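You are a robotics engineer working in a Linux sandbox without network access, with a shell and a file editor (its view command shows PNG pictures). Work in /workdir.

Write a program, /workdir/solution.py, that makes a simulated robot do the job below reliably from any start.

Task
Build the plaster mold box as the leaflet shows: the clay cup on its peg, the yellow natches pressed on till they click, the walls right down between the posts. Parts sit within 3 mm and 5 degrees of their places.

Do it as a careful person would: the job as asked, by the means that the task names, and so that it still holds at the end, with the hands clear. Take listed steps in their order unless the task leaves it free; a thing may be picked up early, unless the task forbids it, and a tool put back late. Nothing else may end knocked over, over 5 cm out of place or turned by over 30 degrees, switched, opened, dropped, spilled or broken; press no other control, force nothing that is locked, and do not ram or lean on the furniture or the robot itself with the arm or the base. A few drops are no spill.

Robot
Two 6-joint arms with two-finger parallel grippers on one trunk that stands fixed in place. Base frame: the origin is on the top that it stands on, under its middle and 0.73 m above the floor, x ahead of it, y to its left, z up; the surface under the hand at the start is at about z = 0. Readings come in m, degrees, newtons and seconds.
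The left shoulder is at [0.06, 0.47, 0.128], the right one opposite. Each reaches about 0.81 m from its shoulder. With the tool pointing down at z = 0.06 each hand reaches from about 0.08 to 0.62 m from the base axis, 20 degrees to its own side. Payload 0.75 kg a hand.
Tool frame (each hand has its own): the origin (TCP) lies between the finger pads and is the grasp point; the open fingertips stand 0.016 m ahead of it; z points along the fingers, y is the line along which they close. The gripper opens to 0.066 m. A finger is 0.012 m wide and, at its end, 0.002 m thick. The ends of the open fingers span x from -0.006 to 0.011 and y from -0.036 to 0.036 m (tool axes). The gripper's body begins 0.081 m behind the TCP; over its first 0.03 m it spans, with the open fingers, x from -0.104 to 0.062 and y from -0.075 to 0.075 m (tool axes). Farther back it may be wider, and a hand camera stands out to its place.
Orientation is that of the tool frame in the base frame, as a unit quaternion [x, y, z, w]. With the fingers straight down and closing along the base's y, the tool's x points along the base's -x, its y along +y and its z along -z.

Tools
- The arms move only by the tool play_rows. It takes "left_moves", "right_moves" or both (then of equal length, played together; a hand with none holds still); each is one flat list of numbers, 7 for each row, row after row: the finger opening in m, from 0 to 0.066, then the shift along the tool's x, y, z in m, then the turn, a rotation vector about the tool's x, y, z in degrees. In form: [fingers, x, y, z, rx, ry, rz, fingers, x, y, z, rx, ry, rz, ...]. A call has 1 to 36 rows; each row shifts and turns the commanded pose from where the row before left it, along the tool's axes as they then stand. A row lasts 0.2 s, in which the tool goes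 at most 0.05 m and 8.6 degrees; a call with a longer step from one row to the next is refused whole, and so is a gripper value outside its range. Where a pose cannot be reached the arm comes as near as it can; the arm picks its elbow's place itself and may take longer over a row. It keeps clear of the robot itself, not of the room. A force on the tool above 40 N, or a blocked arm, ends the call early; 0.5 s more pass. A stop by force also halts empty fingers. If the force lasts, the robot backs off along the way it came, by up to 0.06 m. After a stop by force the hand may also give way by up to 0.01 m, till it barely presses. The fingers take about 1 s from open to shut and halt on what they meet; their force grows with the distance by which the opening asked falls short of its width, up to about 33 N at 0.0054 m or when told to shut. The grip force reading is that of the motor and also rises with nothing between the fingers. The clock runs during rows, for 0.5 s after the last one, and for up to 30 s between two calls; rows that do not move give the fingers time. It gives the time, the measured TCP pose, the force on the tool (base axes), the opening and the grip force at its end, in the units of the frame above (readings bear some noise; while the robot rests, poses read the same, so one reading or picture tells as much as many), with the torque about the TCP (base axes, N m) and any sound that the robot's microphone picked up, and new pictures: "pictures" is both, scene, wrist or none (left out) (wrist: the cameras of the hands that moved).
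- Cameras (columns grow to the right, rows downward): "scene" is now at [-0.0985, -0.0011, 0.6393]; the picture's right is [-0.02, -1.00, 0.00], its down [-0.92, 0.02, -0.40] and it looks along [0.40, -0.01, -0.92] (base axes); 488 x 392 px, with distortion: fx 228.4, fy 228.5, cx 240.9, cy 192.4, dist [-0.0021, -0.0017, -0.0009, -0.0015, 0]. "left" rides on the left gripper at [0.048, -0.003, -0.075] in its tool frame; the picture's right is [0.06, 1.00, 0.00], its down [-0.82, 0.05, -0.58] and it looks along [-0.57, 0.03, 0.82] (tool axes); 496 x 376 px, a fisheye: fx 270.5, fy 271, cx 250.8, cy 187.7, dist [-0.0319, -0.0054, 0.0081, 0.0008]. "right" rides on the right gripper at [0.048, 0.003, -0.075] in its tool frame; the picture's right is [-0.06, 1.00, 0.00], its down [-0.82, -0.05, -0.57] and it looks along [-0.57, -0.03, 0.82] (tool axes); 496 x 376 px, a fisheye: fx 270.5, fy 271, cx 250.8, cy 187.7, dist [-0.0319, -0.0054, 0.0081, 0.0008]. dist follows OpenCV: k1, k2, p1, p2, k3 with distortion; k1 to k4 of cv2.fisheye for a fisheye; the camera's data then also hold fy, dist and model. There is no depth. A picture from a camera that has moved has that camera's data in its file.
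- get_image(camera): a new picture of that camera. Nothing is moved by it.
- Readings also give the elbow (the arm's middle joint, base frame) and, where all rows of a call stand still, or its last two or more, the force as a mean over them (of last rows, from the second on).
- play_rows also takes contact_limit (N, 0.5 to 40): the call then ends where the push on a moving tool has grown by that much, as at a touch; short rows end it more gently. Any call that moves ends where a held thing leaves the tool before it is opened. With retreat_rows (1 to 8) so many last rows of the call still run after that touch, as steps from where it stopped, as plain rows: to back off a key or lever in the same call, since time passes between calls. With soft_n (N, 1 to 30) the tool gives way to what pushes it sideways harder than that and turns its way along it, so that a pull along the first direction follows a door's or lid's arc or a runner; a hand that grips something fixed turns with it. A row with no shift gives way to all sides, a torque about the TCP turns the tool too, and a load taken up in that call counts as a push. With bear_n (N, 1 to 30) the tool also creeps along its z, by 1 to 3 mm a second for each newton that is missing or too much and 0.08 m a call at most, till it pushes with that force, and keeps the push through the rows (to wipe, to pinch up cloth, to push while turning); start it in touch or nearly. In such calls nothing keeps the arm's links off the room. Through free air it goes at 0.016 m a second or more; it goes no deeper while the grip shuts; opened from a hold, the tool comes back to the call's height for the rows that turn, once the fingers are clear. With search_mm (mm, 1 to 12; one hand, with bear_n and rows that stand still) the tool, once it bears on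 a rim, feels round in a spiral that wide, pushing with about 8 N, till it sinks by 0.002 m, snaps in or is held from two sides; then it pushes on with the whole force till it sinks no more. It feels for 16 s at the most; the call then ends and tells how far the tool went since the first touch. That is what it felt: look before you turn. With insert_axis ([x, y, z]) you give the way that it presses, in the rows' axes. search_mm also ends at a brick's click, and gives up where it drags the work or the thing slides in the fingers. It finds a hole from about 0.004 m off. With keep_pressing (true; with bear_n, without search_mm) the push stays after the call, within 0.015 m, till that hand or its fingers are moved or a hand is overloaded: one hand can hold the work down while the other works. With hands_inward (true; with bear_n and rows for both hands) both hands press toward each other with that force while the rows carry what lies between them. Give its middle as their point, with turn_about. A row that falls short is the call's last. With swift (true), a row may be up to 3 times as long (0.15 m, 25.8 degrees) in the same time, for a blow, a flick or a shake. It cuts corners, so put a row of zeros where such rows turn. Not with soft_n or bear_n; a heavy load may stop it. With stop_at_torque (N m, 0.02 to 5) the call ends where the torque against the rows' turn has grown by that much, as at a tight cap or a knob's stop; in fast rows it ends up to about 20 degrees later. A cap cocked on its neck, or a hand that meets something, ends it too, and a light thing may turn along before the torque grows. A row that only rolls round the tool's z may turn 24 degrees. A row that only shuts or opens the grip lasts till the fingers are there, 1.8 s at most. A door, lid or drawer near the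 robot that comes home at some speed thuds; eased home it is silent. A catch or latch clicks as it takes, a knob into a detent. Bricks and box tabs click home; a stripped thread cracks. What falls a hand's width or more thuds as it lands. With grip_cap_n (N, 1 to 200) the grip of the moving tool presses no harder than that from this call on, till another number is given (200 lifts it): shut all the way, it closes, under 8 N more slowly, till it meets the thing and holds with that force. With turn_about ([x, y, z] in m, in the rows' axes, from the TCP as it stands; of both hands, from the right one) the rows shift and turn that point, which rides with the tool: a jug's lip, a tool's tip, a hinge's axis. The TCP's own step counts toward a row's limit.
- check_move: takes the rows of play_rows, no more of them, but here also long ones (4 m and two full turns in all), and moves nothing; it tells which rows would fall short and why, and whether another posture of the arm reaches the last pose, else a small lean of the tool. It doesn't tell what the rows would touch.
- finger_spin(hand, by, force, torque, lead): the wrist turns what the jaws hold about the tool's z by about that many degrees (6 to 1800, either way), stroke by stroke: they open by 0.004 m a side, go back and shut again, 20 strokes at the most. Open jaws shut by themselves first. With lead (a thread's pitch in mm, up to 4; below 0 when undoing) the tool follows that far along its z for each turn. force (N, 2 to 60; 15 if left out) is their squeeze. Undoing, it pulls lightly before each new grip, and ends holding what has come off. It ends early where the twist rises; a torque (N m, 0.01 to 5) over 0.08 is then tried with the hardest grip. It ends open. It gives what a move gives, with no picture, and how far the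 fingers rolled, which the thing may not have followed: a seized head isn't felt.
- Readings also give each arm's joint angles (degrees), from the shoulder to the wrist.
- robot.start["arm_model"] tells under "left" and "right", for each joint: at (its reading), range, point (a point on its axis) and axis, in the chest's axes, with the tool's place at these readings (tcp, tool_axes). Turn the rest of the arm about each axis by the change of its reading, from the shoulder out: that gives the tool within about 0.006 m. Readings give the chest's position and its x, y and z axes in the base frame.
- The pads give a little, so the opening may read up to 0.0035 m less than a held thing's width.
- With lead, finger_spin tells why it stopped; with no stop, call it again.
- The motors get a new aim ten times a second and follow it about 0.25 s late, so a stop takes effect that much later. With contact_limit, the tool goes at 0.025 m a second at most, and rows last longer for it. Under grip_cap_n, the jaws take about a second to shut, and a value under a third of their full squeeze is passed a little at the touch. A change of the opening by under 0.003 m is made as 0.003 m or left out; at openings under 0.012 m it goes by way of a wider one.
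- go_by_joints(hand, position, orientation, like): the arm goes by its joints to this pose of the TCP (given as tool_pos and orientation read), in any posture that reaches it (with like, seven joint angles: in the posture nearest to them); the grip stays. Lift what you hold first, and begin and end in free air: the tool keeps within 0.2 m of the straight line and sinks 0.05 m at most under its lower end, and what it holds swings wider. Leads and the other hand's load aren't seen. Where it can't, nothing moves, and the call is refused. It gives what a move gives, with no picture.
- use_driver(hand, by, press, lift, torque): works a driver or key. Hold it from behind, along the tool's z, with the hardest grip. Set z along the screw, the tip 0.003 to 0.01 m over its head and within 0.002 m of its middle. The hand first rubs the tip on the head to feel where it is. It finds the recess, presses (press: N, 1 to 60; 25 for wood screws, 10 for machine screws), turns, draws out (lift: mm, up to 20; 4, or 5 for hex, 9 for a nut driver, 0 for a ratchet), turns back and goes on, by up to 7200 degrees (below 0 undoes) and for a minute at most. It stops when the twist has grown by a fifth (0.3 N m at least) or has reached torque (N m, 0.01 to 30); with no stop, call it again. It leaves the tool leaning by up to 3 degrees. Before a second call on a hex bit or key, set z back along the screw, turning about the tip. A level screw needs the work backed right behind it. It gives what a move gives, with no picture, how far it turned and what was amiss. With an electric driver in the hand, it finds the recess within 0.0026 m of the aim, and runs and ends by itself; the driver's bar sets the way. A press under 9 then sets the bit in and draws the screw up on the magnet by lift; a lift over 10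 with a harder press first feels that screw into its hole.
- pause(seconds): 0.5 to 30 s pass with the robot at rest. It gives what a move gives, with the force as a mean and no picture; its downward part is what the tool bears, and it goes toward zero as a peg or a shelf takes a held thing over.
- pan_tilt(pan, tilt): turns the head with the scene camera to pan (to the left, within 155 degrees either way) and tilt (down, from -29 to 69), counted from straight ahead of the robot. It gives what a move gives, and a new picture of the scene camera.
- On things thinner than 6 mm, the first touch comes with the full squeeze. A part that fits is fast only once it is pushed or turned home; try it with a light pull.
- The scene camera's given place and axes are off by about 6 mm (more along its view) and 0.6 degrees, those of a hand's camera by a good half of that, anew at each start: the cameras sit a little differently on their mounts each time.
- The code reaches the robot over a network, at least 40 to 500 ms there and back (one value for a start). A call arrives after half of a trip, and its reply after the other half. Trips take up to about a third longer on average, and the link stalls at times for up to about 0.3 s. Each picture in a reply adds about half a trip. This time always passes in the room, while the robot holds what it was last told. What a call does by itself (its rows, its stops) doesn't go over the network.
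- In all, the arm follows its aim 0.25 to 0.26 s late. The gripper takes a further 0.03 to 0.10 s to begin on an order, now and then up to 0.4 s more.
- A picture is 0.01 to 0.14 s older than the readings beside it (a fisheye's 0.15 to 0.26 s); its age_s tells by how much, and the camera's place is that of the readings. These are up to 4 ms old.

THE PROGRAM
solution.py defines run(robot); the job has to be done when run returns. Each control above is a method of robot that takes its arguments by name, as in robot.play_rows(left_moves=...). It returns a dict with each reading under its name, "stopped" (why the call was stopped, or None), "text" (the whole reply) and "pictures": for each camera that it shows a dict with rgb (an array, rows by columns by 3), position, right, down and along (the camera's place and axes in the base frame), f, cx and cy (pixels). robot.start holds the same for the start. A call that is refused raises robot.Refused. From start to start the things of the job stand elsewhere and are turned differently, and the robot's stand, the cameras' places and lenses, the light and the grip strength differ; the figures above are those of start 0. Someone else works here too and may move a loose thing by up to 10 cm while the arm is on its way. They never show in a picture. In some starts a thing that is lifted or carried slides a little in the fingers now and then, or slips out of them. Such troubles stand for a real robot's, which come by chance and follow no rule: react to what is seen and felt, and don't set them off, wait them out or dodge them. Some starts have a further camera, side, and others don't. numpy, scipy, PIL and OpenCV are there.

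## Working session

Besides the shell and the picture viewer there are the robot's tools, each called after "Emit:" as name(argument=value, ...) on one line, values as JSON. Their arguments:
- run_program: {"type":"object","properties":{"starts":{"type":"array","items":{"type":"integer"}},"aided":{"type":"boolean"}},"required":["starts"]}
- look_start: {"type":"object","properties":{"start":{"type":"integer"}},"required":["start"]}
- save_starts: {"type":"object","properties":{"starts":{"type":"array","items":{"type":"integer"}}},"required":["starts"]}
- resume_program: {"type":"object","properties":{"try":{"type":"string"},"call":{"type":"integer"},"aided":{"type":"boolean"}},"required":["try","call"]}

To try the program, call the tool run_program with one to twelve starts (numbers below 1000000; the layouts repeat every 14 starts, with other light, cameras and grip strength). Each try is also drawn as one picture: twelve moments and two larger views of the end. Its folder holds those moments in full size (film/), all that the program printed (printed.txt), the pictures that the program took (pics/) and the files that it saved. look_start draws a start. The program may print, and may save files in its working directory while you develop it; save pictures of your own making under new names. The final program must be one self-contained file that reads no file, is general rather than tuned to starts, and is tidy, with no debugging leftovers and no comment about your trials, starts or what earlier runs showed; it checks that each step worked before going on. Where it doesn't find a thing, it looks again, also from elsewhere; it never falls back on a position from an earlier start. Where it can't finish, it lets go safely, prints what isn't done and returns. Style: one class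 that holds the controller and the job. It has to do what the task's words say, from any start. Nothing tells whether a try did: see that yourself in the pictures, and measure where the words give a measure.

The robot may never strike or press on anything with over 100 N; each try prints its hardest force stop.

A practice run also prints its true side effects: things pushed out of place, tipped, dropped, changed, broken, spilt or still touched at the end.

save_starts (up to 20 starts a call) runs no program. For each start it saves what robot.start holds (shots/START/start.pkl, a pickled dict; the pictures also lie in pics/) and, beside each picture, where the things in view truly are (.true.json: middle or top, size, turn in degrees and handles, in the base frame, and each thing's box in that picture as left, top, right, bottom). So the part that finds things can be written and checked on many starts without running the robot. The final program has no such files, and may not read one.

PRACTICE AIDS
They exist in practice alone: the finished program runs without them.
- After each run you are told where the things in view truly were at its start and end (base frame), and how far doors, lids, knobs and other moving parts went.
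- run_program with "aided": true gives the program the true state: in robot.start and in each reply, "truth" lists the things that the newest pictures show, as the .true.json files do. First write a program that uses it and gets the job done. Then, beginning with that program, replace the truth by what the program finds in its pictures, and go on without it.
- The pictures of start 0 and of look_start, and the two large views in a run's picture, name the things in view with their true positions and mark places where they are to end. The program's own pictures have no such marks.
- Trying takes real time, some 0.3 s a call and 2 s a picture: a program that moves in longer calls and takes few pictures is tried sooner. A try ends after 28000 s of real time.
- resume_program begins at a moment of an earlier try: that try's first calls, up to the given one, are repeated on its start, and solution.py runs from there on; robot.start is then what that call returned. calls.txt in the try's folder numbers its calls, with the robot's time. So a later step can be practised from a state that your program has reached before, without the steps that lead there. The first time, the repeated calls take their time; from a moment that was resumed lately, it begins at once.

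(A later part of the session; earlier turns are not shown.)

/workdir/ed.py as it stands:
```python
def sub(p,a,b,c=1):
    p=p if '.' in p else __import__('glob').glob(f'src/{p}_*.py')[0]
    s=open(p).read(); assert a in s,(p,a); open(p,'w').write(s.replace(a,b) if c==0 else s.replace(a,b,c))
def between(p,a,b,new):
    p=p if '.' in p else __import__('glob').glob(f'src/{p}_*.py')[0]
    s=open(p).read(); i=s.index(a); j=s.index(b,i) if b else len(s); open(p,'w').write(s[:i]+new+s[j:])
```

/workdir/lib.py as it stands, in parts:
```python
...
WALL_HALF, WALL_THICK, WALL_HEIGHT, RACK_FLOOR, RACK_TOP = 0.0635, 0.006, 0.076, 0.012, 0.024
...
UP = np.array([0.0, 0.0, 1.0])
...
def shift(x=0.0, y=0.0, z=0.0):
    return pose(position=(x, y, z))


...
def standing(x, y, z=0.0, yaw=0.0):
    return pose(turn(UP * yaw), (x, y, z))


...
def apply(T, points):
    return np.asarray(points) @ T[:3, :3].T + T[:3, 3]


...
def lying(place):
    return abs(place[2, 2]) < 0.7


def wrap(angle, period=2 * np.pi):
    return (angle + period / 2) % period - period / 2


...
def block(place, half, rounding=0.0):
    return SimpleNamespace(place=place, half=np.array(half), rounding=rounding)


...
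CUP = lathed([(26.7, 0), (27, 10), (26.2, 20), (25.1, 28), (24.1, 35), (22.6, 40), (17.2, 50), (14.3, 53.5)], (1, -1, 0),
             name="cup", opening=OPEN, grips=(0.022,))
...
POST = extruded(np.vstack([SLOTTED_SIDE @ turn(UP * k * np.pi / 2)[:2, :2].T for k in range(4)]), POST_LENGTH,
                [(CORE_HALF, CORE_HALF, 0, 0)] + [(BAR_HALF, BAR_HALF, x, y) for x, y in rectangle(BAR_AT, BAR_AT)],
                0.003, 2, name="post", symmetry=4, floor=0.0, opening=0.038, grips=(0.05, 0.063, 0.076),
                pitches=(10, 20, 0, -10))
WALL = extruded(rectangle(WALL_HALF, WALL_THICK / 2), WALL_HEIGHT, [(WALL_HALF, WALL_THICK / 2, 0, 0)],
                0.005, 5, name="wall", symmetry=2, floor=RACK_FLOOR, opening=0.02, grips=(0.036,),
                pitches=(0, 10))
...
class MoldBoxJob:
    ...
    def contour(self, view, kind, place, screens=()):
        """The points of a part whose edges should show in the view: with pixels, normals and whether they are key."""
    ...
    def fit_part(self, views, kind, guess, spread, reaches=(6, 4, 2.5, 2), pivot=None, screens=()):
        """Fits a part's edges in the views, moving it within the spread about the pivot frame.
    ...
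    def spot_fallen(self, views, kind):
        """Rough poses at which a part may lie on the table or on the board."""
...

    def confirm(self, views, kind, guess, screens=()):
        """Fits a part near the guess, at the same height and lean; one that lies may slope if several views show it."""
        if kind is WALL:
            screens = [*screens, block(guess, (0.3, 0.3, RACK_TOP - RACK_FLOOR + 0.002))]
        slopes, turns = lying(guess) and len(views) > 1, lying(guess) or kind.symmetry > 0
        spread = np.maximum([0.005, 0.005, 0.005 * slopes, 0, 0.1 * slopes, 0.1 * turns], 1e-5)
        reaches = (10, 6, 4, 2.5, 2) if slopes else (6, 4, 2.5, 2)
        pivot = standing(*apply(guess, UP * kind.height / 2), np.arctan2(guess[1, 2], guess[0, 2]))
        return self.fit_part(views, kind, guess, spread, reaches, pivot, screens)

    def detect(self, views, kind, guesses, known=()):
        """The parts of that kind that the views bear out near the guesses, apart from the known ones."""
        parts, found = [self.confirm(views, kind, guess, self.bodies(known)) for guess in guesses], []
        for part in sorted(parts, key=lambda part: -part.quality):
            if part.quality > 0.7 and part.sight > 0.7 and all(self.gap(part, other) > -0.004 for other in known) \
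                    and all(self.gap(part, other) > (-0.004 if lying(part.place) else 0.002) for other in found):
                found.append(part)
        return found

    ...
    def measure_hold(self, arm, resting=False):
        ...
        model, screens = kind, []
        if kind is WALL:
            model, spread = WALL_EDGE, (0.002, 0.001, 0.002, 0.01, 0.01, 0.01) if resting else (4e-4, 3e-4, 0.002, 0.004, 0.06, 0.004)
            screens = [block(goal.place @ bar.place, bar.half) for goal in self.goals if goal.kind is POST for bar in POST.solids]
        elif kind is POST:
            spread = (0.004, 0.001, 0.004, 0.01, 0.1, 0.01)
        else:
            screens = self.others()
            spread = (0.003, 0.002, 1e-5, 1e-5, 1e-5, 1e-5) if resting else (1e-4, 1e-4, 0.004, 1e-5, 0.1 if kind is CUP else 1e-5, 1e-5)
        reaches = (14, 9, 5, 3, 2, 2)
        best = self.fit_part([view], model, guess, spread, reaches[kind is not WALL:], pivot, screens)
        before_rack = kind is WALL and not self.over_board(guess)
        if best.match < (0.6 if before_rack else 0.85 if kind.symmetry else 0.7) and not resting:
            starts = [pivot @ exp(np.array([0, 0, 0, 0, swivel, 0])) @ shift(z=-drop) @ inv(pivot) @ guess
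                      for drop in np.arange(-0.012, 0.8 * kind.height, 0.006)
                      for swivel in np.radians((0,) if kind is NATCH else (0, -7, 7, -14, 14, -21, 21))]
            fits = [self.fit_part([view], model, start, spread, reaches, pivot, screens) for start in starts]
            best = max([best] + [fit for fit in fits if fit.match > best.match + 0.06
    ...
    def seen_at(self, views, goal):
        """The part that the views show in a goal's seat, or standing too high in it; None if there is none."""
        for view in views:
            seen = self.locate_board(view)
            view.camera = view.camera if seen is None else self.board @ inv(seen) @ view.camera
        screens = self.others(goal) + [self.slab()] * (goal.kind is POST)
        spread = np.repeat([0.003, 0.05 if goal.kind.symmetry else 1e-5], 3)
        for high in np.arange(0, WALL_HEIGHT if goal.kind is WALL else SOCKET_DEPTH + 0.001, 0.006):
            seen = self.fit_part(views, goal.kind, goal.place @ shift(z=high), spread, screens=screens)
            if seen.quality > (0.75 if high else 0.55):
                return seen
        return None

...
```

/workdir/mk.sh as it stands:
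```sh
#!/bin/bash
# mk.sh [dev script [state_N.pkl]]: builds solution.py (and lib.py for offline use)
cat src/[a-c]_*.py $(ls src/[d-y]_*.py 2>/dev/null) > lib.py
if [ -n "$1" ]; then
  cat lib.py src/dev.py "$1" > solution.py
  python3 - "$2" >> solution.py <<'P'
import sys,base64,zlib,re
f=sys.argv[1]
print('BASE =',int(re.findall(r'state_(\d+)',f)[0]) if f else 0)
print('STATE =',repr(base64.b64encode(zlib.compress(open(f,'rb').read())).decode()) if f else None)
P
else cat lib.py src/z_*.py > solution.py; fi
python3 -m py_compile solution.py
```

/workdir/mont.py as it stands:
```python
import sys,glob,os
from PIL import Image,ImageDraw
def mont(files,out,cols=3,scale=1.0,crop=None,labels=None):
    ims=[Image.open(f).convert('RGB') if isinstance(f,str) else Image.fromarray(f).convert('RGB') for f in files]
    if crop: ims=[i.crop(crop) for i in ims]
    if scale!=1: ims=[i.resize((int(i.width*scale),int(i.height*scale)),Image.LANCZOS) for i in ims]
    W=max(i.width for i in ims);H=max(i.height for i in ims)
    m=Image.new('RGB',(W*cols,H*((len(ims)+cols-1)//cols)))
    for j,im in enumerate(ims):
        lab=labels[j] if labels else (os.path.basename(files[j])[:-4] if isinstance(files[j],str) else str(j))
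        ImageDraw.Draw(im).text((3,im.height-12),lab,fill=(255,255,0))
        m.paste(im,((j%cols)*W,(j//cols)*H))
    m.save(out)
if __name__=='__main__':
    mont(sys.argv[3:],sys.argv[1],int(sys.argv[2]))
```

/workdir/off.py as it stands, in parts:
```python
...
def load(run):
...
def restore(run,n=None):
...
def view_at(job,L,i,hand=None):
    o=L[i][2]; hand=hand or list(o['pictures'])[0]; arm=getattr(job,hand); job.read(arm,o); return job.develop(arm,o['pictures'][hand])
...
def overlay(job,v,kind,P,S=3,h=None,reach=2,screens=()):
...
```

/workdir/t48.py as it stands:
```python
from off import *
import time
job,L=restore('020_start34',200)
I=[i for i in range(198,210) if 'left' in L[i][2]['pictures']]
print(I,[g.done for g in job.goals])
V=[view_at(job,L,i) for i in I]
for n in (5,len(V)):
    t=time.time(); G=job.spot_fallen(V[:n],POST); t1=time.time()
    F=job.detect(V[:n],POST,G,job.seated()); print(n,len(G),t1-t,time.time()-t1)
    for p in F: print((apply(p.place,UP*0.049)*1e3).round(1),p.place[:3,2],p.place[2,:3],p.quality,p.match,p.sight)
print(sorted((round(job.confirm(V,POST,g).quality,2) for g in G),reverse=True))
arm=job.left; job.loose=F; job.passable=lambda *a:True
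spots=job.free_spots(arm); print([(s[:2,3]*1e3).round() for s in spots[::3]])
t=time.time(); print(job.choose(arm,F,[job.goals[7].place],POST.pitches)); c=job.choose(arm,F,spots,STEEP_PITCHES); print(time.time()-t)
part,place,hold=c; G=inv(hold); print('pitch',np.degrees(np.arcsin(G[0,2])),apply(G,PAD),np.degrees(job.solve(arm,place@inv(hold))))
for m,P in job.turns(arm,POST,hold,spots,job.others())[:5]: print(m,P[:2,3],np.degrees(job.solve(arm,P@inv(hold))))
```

```bash
cd /workdir && cat off.py; cat > t49.py <<'E'
from off import *
job,L=restore('020_start34',200)
I=[i for i in range(198,210) if 'left' in L[i][2]['pictures']]
V=[view_at(job,L,i) for i in I]
print([ (t['centre'],t['yaw'],t['tilt']) for t in L[205][2].get('truth',[]) if t['name']=='corner post'])
G=job.spot_fallen(V[:5],POST)
for g in G:
    c=apply(g,UP*0.049)
    if np.hypot(c[0]-0.215,c[1]-0.187)<0.03:
        p=job.confirm(V[:5],POST,g)
        print((c*1e3).round(1),np.degrees(np.arctan2(g[1,2],g[0,2])).round(1),'->',(apply(p.place,UP*0.049)*1e3).round(1),p.place[:3,2],p.place[2,:3],p.quality,p.match,p.sight)
        piv=standing(*c,np.arctan2(g[1,2],g[0,2]))
        p=job.fit_part(V[:5],POST,g,[0.005,0.005,0.005,0.1,0.1,0.1],(10,6,4,2.5,2),piv)
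        print('     free',(apply(p.place,UP*0.049)*1e3).round(1),p.place[:3,2],p.place[2,:3],p.quality,p.match,p.sight)
E
python3 t49.py
```

```text
"""offline replay helper"""
import pickle, numpy as np, cv2, sys
from lib import *
np.set_printoptions(precision=2, suppress=True, linewidth=200)
class Fake:
    class Refused(Exception): pass
    def __init__(s, log): s.start=log[0][2]; s.log=log; s.k=0
    def __getattr__(s, name):
        def call(**kw):
            s.k+=1; n,k,o=s.log[s.k]
            assert n==name,(s.k,n,name)
            return o
        return call
def load(run):
    import glob
    from PIL import Image
    L=pickle.load(open(f'runs/{run}/log.pkl','rb'))
    pics=[(h,p) for n,k,o in L[1:] for h,p in o.get('pictures',{}).items()]
    if pics and pics[0][1]['rgb'] is None:
        F=sorted((f for f in glob.glob(f'runs/{run}/pics/*.png') if '/000_' not in f),key=lambda f:int(f.split('/')[-1].split('_')[0]))[-len(pics):]
        assert len(F)==len(pics),(len(F),len(pics))
        for f,(h,p) in zip(F,pics): p['file']=f; p['rgb']=np.array(Image.open(f).convert('RGB')); assert h in f
    return L
def restore(run,n=None):
    import glob
    L=load(run); job=MoldBoxJob.__new__(MoldBoxJob)
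    F=sorted(glob.glob(f'runs/{run}/state_*.pkl'),key=lambda f:int(f.split('_')[-1][:-4]))
    f=[f for f in F if n is None or int(f.split('_')[-1][:-4])<=n][-1]
    vars(job).update(pickle.load(open(f,'rb'))); job.robot=Fake(L)
    K={k.name:k for k in (CUP,NATCH,POST,WALL)}
    for p in job.loose+job.goals: p.kind=K[p.kind.name]
    for a in (job.left,job.right):
        if getattr(a,'gain',None) is None: a.gain=job.balance(next(o['pictures'][a.name]['rgb'] for n,k,o in L[1:] if a.name in o.get('pictures',{})).astype(np.float32))
    return job,L
def view_at(job,L,i,hand=None):
    o=L[i][2]; hand=hand or list(o['pictures'])[0]; arm=getattr(job,hand); job.read(arm,o); return job.develop(arm,o['pictures'][hand])
def calibrated(run):
    log=load(run); job=MoldBoxJob(Fake(log))
    for arm in (job.right, job.left):
        job.anchor(arm); job.park(arm)
    for arm in (job.right, job.left):
        job.study_board(arm); job.park(arm)
    job.calibrate([job.right, job.left])
    return job, log
def views(job, log, hand=None):
    out=[]
    for i,(n,k,o) in enumerate(log):
        for arm in (job.left, job.right):
            if hand and arm.name!=hand: continue
            if arm.name in o.get('pictures',{}) and arm.name+'_tool_pos' in o:
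                job.read(arm,o); v=job.develop(arm,o['pictures'][arm.name]); v.index=i; out.append(v)
    return out
def plan(job,v,frame,half,cell,z=0,hy=None):
    hy=hy or half
    a=np.arange(half,-half-1e-9,-cell); b=np.arange(hy,-hy-1e-9,-cell)
    x,y=np.meshgrid(a,b,indexing='ij')
    return sample(v.image, job.project(v, apply(frame,np.stack([x,y,0*x+z],-1)))).clip(0,255).astype(np.uint8)
def overlay(job,v,kind,P,S=3,h=None,reach=2,screens=()):
    pts,px,nm,key=job.contour(v,kind,P,screens)
    sig=getattr(v,kind.signal)
    f,ht,_=job.edges(sig,px,nm,reach); err=np.abs(((f-px)*nm).sum(1))
    lo,hi=px.min(0),px.max(0); c=((lo+hi)/2).round().astype(int); h=h or int((hi-lo).max()/2+10); S=360/(2*h+1)
    im=cv2.resize(cv2.getRectSubPix(v.image.astype(np.uint8),(2*h+1,2*h+1),(float(c[0]),float(c[1]))),(360,360),interpolation=cv2.INTER_CUBIC)
    for q,a,e in zip(px,ht,err): cv2.circle(im,tuple((((q-c+h)+.5)*S).astype(int)),1,(0,255,0) if a>12 and e<1 else (255,0,0) if a>12 else (0,0,255),-1)
    return im
[([0.215, 0.187, 0.012], -109.0, 90), ([0.244, -0.037, 0.059], -180.0, 0), ([0.104, -0.037, 0.059], -90.0, 0), ([0.244, 0.104, 0.067], 90.0, 1)]
[212.5 187.4  12. ] 162.0 -> [213.6 189.8  11.5] [-0.95  0.31 -0.01] [-1.   -0.   -0.01] 0.5 0.65 0.9666666666666667
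     free [213.9 190.1  12.1] [-0.95  0.32 -0.02] [-0.99 -0.15 -0.02] 0.967741935483871 0.9349987872908077 1.0333333333333334
```

```bash
cd /workdir && cat >> t49.py <<'E'
from mont import mont
g=[g for g in G if np.hypot(*(apply(g,UP*0.049)[:2]-(0.215,0.187)))<0.03][0]
a=job.confirm(V[:5],POST,g).place; b=p.place
ims=[overlay(job,v,POST,P,h=70) for P in (a,b) for v in V[:5] if len(job.contour(v,POST,P)[0])>20]
mont(ims,'v/a.png',len(ims)//2,1.0)
E
python3 t49.py
```

```text
[([0.215, 0.187, 0.012], -109.0, 90), ([0.244, -0.037, 0.059], -180.0, 0), ([0.104, -0.037, 0.059], -90.0, 0), ([0.244, 0.104, 0.067], 90.0, 1)]
[212.5 187.4  12. ] 162.0 -> [213.6 189.8  11.5] [-0.95  0.31 -0.01] [-1.   -0.   -0.01] 0.5 0.65 0.9666666666666667
     free [213.9 190.1  12.1] [-0.95  0.32 -0.02] [-0.99 -0.15 -0.02] 0.967741935483871 0.9349987872908077 1.0333333333333334
```

View /workdir/v/a.png

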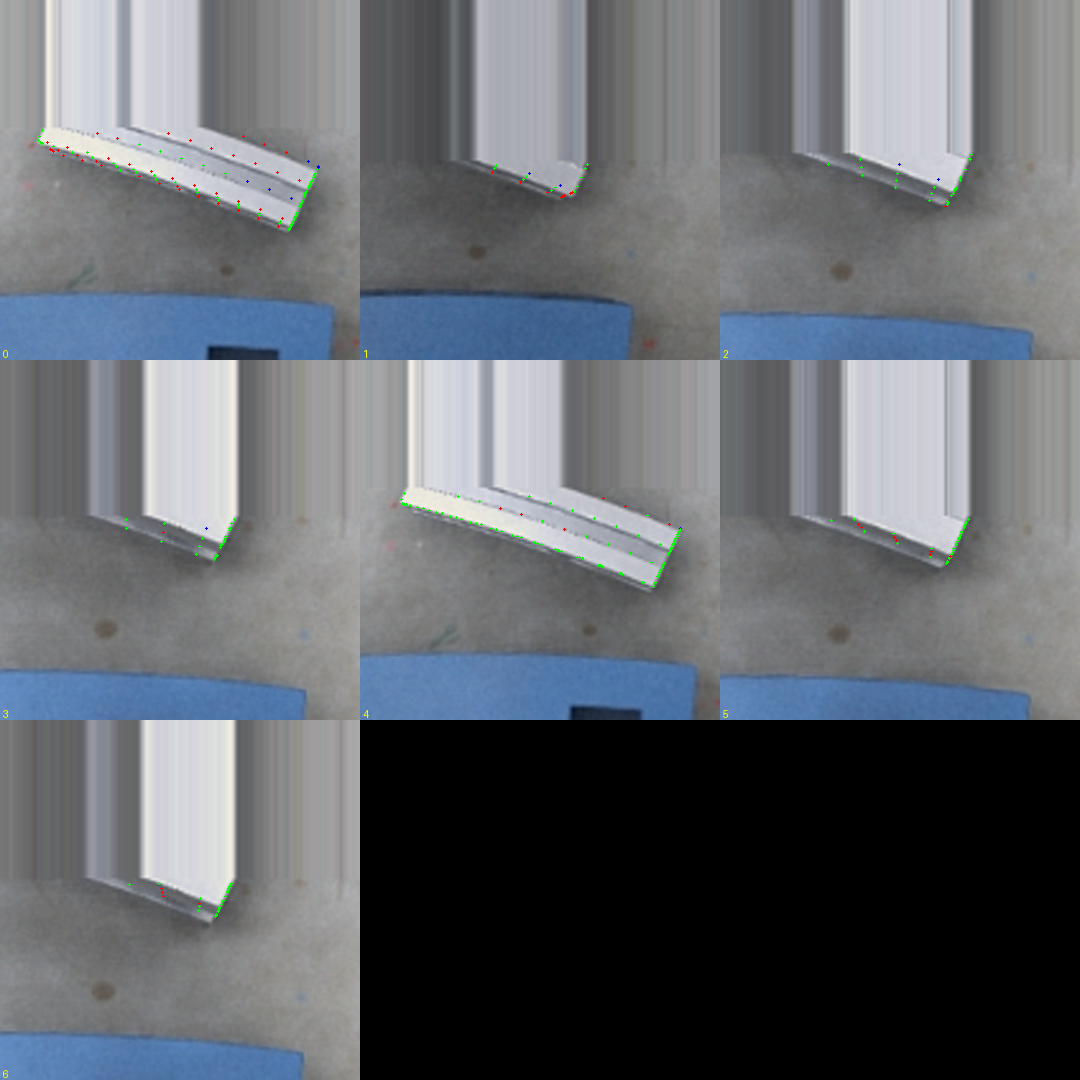

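```bash
cd /workdir && cat > t49.py <<'E'
from off import *
job,L=restore('020_start34',200)
I=[i for i in range(198,210) if 'left' in L[i][2]['pictures']]
V=[view_at(job,L,i) for i in I]
for n in (5,8):
  G=job.spot_fallen(V[:n],POST)
  for g in G:
    c=apply(g,UP*0.049)
    if np.hypot(c[0]-0.215,c[1]-0.187)<0.03:
        print(n,(c*1e3).round(1),np.degrees(np.arctan2(g[1,2],g[0,2])).round(1))
        for reaches in ((10,6,4,2.5,2),(6,4,2.5,2),(4,2.5,2)):
          out=[]
          for off in (-5,-2.5,0,2.5,5):
            h=g@shift(y=off*1e-3)
            piv=standing(*apply(h,UP*0.049),np.arctan2(g[1,2],g[0,2]))
            p=job.fit_part(V[:n],POST,h,[0.005,0.005,0.005,1e-5,0.1,0.1],reaches,piv)
            out.append('%s %.2f'%((apply(p.place,UP*0.049)*1e3).round(1),p.quality))
          print('   ',reaches,out)
E
python3 t49.py
```

```text
5 [212.5 187.4  12. ] 162.0
    (10, 6, 4, 2.5, 2) ['[214.  190.9  12.4] 0.33', '[213.8 189.9  11.4] 0.47', '[213.6 189.8  11.5] 0.50', '[213.5 189.7  11.8] 0.52', '[213.6 189.4  11.5] 0.61']
    (6, 4, 2.5, 2) ['[214.  190.3  10.6] 0.49', '[213.6 189.8  11.6] 0.50', '[213.7 189.5  12.3] 0.50', '[213.3 189.3   9.3] 0.89', '[213.3 187.8  11.1] 0.67']
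    (4, 2.5, 2) ['[214.1 190.7  11. ] 0.38', '[213.7 189.6  12.3] 0.53', '[213.2 189.1   9.4] 0.90', '[213.  188.2  10.6] 0.72', '[211.2 182.6  11. ] 0.43']
8 [212.5 187.4  12. ] 162.0
    (10, 6, 4, 2.5, 2) ['[214.2 191.1  13.5] 0.36', '[214.3 191.   10.6] 0.36', '[214.  190.2  12. ] 0.47', '[213.9 189.8  13.1] 0.44', '[213.9 189.9   7.4] 0.84']
    (6, 4, 2.5, 2) ['[214.2 190.9  12.9] 0.32', '[214.  190.2  12. ] 0.46', '[213.9 189.9  10.8] 0.45', '[213.6 189.4   8.5] 0.90', '[213.2 187.6  11. ] 0.69']
    (4, 2.5, 2) ['[214.2 191.   13.7] 0.36', '[213.9 189.8  12.6] 0.48', '[213.7 189.2   8.2] 0.93', '[213.2 188.1  10.1] 0.71', '[211.4 182.9  10.9] 0.48']
```

```bash
cd /workdir && cat > /tmp/e.py <<'E'
from ed import *
between('d','    def confirm(','    def detect(','''    def confirm(self, views, kind, guess, screens=()):
        """Fits a part near the guess: one that stands stays upright at its height, one that lies may slope."""
        pivot = shift(*apply(guess, UP * kind.height / 2))
        if lying(guess):
            seen = self.fit_part(views, kind, guess, np.repeat([0.005, 0.1], 3), (10, 6, 4, 2.5, 2), pivot, screens)
            roll = wrap(np.arctan2(seen.place[2, 1], seen.place[2, 0]), np.pi / 2)
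            seen.place = seen.place @ standing(0, 0, 0, roll)
            return seen
        if kind is WALL:
            screens = [*screens, block(guess, (0.3, 0.3, RACK_TOP - RACK_FLOOR + 0.002))]
        spread = (0.005, 0.005, FIXED, FIXED, FIXED, 0.1 if kind.symmetry else FIXED)
        return self.fit_part(views, kind, guess, spread, pivot=pivot, screens=screens)

''')
sub('a','''UP = np''','''FIXED = 1e-5  # The spread of something that a fit is not to change.
UP = np''')
sub('f','''            spread = (0.003, 0.002, 1e-5, 1e-5, 1e-5, 1e-5) if resting else (1e-4, 1e-4, 0.004, 1e-5, 0.1 if kind is CUP else 1e-5, 1e-5)
''','''            spread = ((0.003, 0.002, FIXED, FIXED, FIXED, FIXED) if resting
                      else (1e-4, 1e-4, 0.004, FIXED, 0.1 if kind is CUP else FIXED, FIXED))
''')
sub('f','0.05 if goal.kind.symmetry else 1e-5','0.05 if goal.kind.symmetry else FIXED')
E
PYTHONPATH=. python3 /tmp/e.py; ./mk.sh e7.py; python3 t48.py; grep -n "^ *1[67][0-9]" runs/020_start34/calls.txt | cut -c1-120 | head -20
```

```text
[200, 201, 204, 205, 206, 207, 208, 209] [True, True, True, True, True, True, False, False, False, False, False, False]
5 23 2.6928205490112305 1.3248987197875977
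[213.9 190.1  12.1] [-0.95  0.32 -0.02] [-1.   -0.   -0.02] 0.967741935483871 0.9349987872908077 1.0333333333333334
8 36 4.09296441078186 3.073068380355835
[214.  190.4  12.4] [-0.95  0.32 -0.01] [-1.   -0.   -0.01] 0.9479166666666666 0.9079205974842768 1.6
[np.float64(0.95), np.float64(0.52), np.float64(0.52), np.float64(0.52), np.float64(0.52), np.float64(0.52), np.float64(0.5), np.float64(0.5), np.float64(0.49), np.float64(0.49), np.float64(0.48), np.float64(0.47), np.float64(0.47), np.float64(0.46), np.float64(0.45), np.float64(0.45), np.float64(0.45), np.float64(0.44), np.float64(0.44), np.float64(0.44), np.float64(0.44), np.float64(0.44), np.float64(0.44), np.float64(0.43), np.float64(0.42), np.float64(0.42), np.float64(0.42), np.float64(0.41), np.float64(0.4), np.float64(0.4), np.float64(0.39), np.float64(0.39), np.float64(0.38), np.float64(0.37), np.float64(0.36), np.float64(0.31)]
[array([260., 380.]), array([320., 380.]), array([215., 335.]), array([170., 305.])]
None
5.851557016372681
pitch -50.00000000004029 [0.   0.   0.05] [ 83.4    1.5  144.18 -69.25  37.19 130.23]
24.386478888336814 [0.26 0.38] [ 21.8   20.84 111.52   4.52  96.3    5.35]
24.19743034193192 [0.17 0.3 ] [ 70.95  15.37 120.23 -11.22  91.03  -9.17]
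24.177655583030013 [0.32 0.38] [ 11.38  28.19  98.57  11.96 101.27  13.39]
24.153550772361296 [0.26 0.38] [ 13.25  19.76 113.45  13.23  94.62  13.66]
24.00173503736608 [0.17 0.3 ] [ 79.89  12.08 125.5  -19.34  86.66 -15.62]
160:160 412.6 s play_rows
161:161 414.0 s play_rows
162:162 418.2 s play_rows
163:163 420.7 s play_rows
164:164 422.2 s play_rows
165:165 423.6 s play_rows
166:166 426.7 s play_rows
167:167 428.3 s check_move
168:168 429.5 s play_rows
169:169 433.7 s play_rows
170:170 436.6 s play_rows
171:171 438.9 s play_rows
172:172 440.3 s play_rows
173:173 441.9 s play_rows
174:174 444.8 s play_rows
175:175 445.7 s go_by_joints
176:176 447.1 s play_rows
177:177 449.0 s play_rows
178:178 455.1 s play_rows
179:179 458.8 s play_rows
```

```bash
cd /workdir && ./mk.sh e7.py runs/020_start34/state_209.pkl && echo ok
```

```text
ok
```

Emit:
resume_program(try="020_start34", call=209, aided=true)

```text
start 34: the program ran to its end; ended at 1001 s after 197 calls; force stops 0; side effects: none; picture: runs/021_start34/film.png
truly, at the start (base frame, m): clay cup model middle [0.07, 0.225, 0.027], turned -112.0 degrees; corner post middle [0.154, 0.172, 0.049], turned -122.0 degrees; corner post middle [0.229, 0.257, 0.049], turned -124.0 degrees; corner post middle [0.209, 0.393, 0.049], turned -107.0 degrees; corner post middle [0.36, 0.312, 0.049], turned -85.0 degrees; cottle wall middle [0.155, -0.22, 0.05], turned 16.0 degrees; cottle wall middle [0.168, -0.265, 0.05], turned 16.0 degrees; cottle wall middle [0.181, -0.309, 0.05], turned 16.0 degrees; cottle wall middle [0.194, -0.353, 0.05], turned 16.0 degrees; yellow natch middle [-0.004, 0.32, 0.01], turned 91.0 degrees; yellow natch middle [-0.006, 0.362, 0.01], turned 92.0 degrees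; yellow natch middle [0.172, 0.342, 0.01], turned 122.0 degrees; totem leaflet middle [0.275, -0.701, 0.133], turned 0.0 degrees; wall rack middle [0.175, -0.287, 0.012], turned -74.0 degrees; glaze jar middle [0.645, -0.67, 0.053], turned 14.0 degrees; glaze jar middle [0.76, -0.655, 0.053], turned 0.0 degrees
truly, at the end (base frame, m): clay cup model middle [0.174, 0.034, 0.055], turned -91.0 degrees; corner post middle [0.104, 0.103, 0.059], turned -180.0 degrees; corner post middle [0.244, -0.037, 0.059], turned 180.0 degrees; corner post middle [0.104, -0.037, 0.059], turned -90.0 degrees; corner post middle [0.244, 0.103, 0.059], turned 90.0 degrees; cottle wall middle [0.244, 0.033, 0.066], turned 90.0 degrees; cottle wall middle [0.174, 0.103, 0.066], turned -180.0 degrees; cottle wall middle [0.174, -0.037, 0.066], turned 0.0 degrees; cottle wall middle [0.104, 0.033, 0.066], turned 90.0 degrees; yellow natch middle [0.21, -0.003, 0.038], turned 166.0 degrees; yellow natch middle [0.138, 0.069, 0.038], turned 25.0 degrees; yellow natch middle [0.21, 0.069, 0.038], turned 91.0 degrees; wall rack middle [0.175, -0.287, 0.012], turned -74.0 degrees; totem leaflet middle [0.275, -0.701, 0.133], turned 0.0 degrees; mold board middle [0.174, 0.033, 0.02], turned -90.0 degrees; mold box leaflet middle [0.439, -0.033, 0.133], turned -90.0 degrees
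Another attempt at the near left post: no post was ready to be taken.
Another attempt at the near left post: no post was ready to be taken.
The mold box is built.
```

```bash
cd /workdir && head -50 runs/021_start34/dev.txt | cut -c1-190; ./mk.sh e7.py
```

```text
209 CHOOSE 0 1 0 checks False 0.0s
209 CHOOSE 0 12 0 checks False 0.0s
209 CHOOSE 0 12 0 checks False 0.0s
209 CHOOSE 0 0 0 checks False 0.0s
209 TROUBLE Trouble('no post was ready to be taken') []
215 SURVEY left [('post~', 213, 186, 12)]
215 CHOOSE 1 1 0 checks False 0.0s
217 PICK left post [259. 171.  12. -15.] pitch -50 h 50 t 577.5
219    recheck [-0.  0.  0.] q 1.00 s 0.17
220    recheck [-1.6  2.  -0. ] q 1.00 s 0.72
223    carried 3 [-0.3  0.6 -0.5  0.1 -0.1  0.1]
224    hold [ 1.2  0.6  1.6  0.1 -1.   0.2] q 0.93 w 0.0233 at   [215, 187, 12, -109.0, 90]
225    hold [-0.1  0.1 -0.   0.   0.1 -0.3] q 0.93 w 0.0233 at   [212, 187, 170, -109.0, 90]
225    hold [-0.   0.  -0.   0.   0.  -0.1] q 0.93 w 0.0233 at   [212, 187, 170, -109.0, 90]
230    carried 3 [ 0.2  0.1  0.6 -0.3 -0.1  0.1]
231    hold [-0.3  0.  -1.4  0.1  0.2  0.3] q 0.92 w 0.0233 at   [173, 304, 53, -145.0, 180]
235 TROUBLE Trouble('no post was ready to be taken') []
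241 SURVEY left [('post', 170, 301)]
243 PICK left post [170. 301.  -0. -55.] pitch 10 h 50 t 650.6
245    recheck [-0.1  0.3  0.3] q 0.85 s 1.00
246    recheck [-0.1  0.   0.1] q 0.79 s 1.00
248    carried 2 [ 0.5 -0.5 -0.6 -0.1  0.  -0.1]
249    hold [-0.4 -0.2  0.   0.1  0.3 -0.1] q 0.90 w 0.0234 at   [172, 301, 49, -145.0, 180]
250    hold [ 0.2 -0.  -0.1 -0.  -0.1 -0.1] q 0.90 w 0.0234 at   [171, 302, 173, -145.0, 180]
252    hold [-0.2  0.   0.1  0.   0.1 -0. ] q 0.94 w 0.0234 at   [104, 106, 174, -180.0, 180]
252      board [ 0.3 -0.6  0.1  0.   0.   0.4] 107/133
253    hold [-0.   0.  -0.   0.   0.1 -0. ] q 0.98 w 0.0234 at [ 0.9  2.9 51.   7.2 -6.8 -0.4]  [101, 108, 109, -179.0, 170]
256    carried 3 [ 0.9  0.1  0.1  0.1 -0.3 -0. ]
257    hold [-0.  -0.  -0.  -0.   0.1  0.1] q 0.98 w 0.0234 at [ 3.   2.4 25.1  7.2 -7.3  0.1]  [100, 106, 84, -179.0, 170]
257      board [-0.2  0.3  0.   0.  -0.  -0.2] 63/105
264    hold [ 1.2  0.2 -0.1  0.3 -1.3 -0.1] q 0.88 w 0.0234 at [-0.6 -0.4  5.5 -0.1 -0.5 -0.2]  [104, 104, 65, -180.0, 179]
265    hold [-0.1  0.1 -0.   0.   0.   0. ] q 0.94* w 0.0234 at [-0.5  0.  -0.4 -0.2  0.3 -0.4]  [104, 103, 59, -180.0, 180]
268      board None 35/143
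268      board [ 0.2  0.2  0.1 -0.1  0.   0. ] 113/175
268 SITS near left post True [-0.2 -0.8 -0.3 -0.1  0.2 -0.2] q 0.96 s 2.00 [104, 103, 59, 180.0, 180]
274 SURVEY right [('wall', 197, -352), ('wall', 184, -308), ('wall', 170, -264), ('wall', 157, -220)]
276 PICK right wall [ 170. -264.   12.   17.] pitch -0 h 36 t 727.9
278    recheck [-0.2  0.1 -0. ] q 1.00 s 1.00
279    recheck [-0.2 -0.1  0.1] q 0.93 s 1.00
281    carried 2 [ 0.   0.7 -0.2 -0.1  0.   0.2]
282    hold [-0.4  0.2 -0.1 -0.7 -0.1 -0.1] q 0.91 w 0.0049 at   [168, -264, 50, 16.0, 1]
283    hold [-0.2  0.   0.4  0.1  0.4  0. ] q 0.78 w 0.0049 at   [166, -265, 163, 16.0, 0]
285    hold [ 0.3  0.1  0.6  0.1 -0.  -0. ] q 0.97 w 0.0049 at   [241, 33, 168, 90.0, 0]
285      board [-0.2 -0.1  0.4 -0.1  0.1  0.1] q 0.99 s 0.47
289    carried 4 [ 0.5  0.3 -0.1 -0.1 -0.1  0. ]
290    hold [0.  0.1 0.  0.1 0.  0. ] q 1.00 w 0.0049 at [ 0.6  0.3 82.9 -0.  -0.1  0.1]  [243, 33, 148, 90.0, 0]
290      board [-0.1 -0.5  0.  -0.   0.  -0. ] q 1.00 s 0.40
297    hold [-0.1  0.  -0.   0.1  0.1 -0. ] q 1.00 w 0.0049 at [-0.8  0.4 72.8  0.1  0.1  0.1]  [243, 32, 138, 90.0, 0]
298    hold [-0.3 -0.  -0.3 -0.   0.3 -0. ] q 0.95 w 0.0049 at [-1.3  0.3 60.5  0.1  0.2  0. ]  [243, 32, 126, 90.0, 0]
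302      board [ 0.3 -0.  -0.   0.1  0.  -0. ] q 0.80 s 0.36
```

View /workdir/runs/021_start34/film.png

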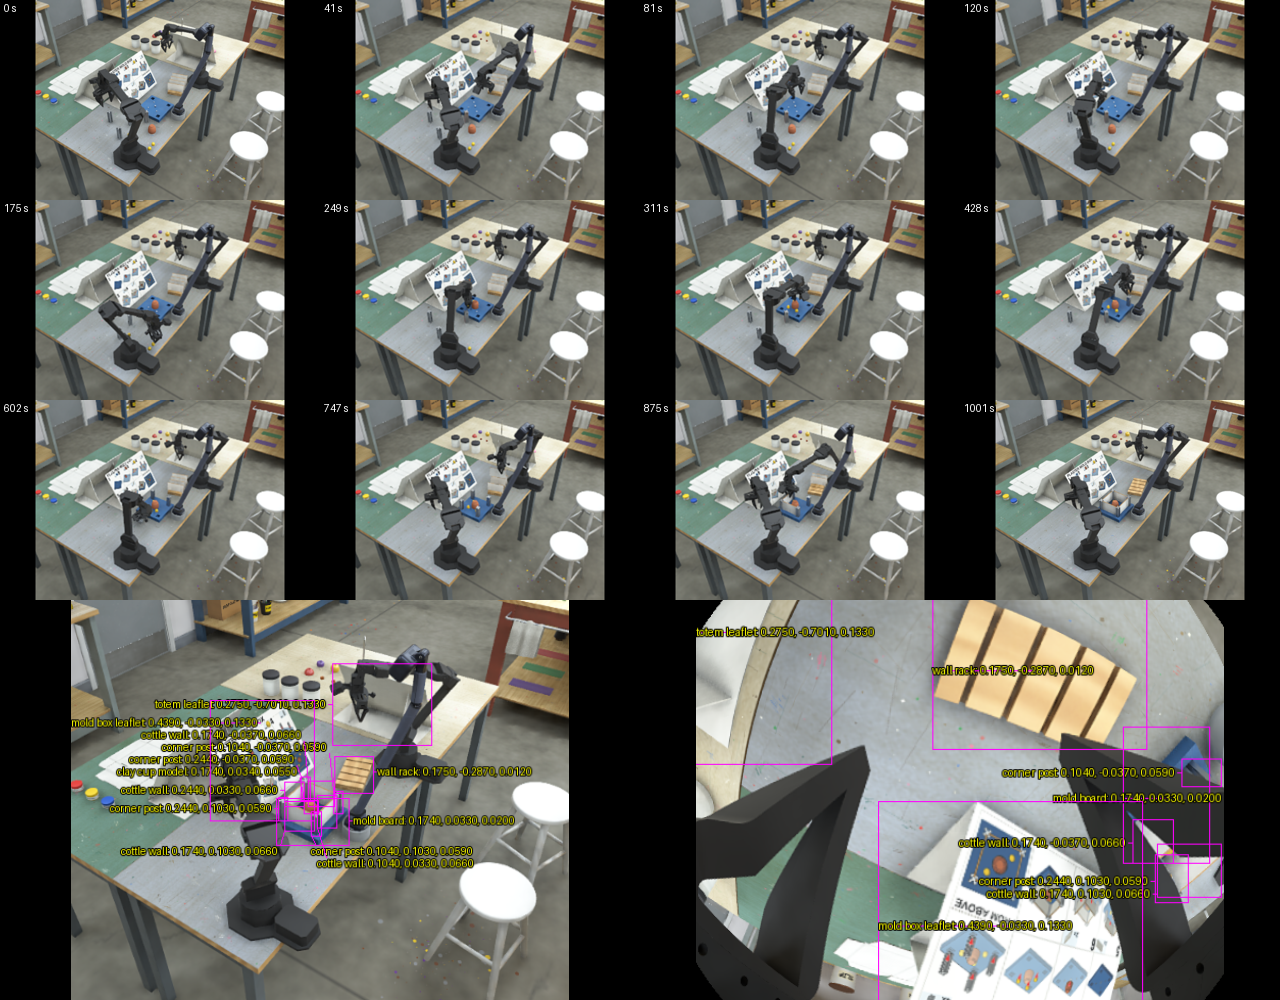

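```bash
cd /workdir && cat > t50.py <<'E'
from off import *
from mont import mont
L=load('021_start34')
ims=[]
for n in (220,224,231,246,249):
    o=L[n-209][2]
    if o['pictures']: ims.append(list(o['pictures'].values())[0]['rgb'])
L=load('020_start34')
for n in (170,173):
    ims.append(L[n][2]['pictures']['left']['rgb'])
mont(ims,'v/a.png',3,1.0)
E
python3 t50.py
```

```text
(no output)
```

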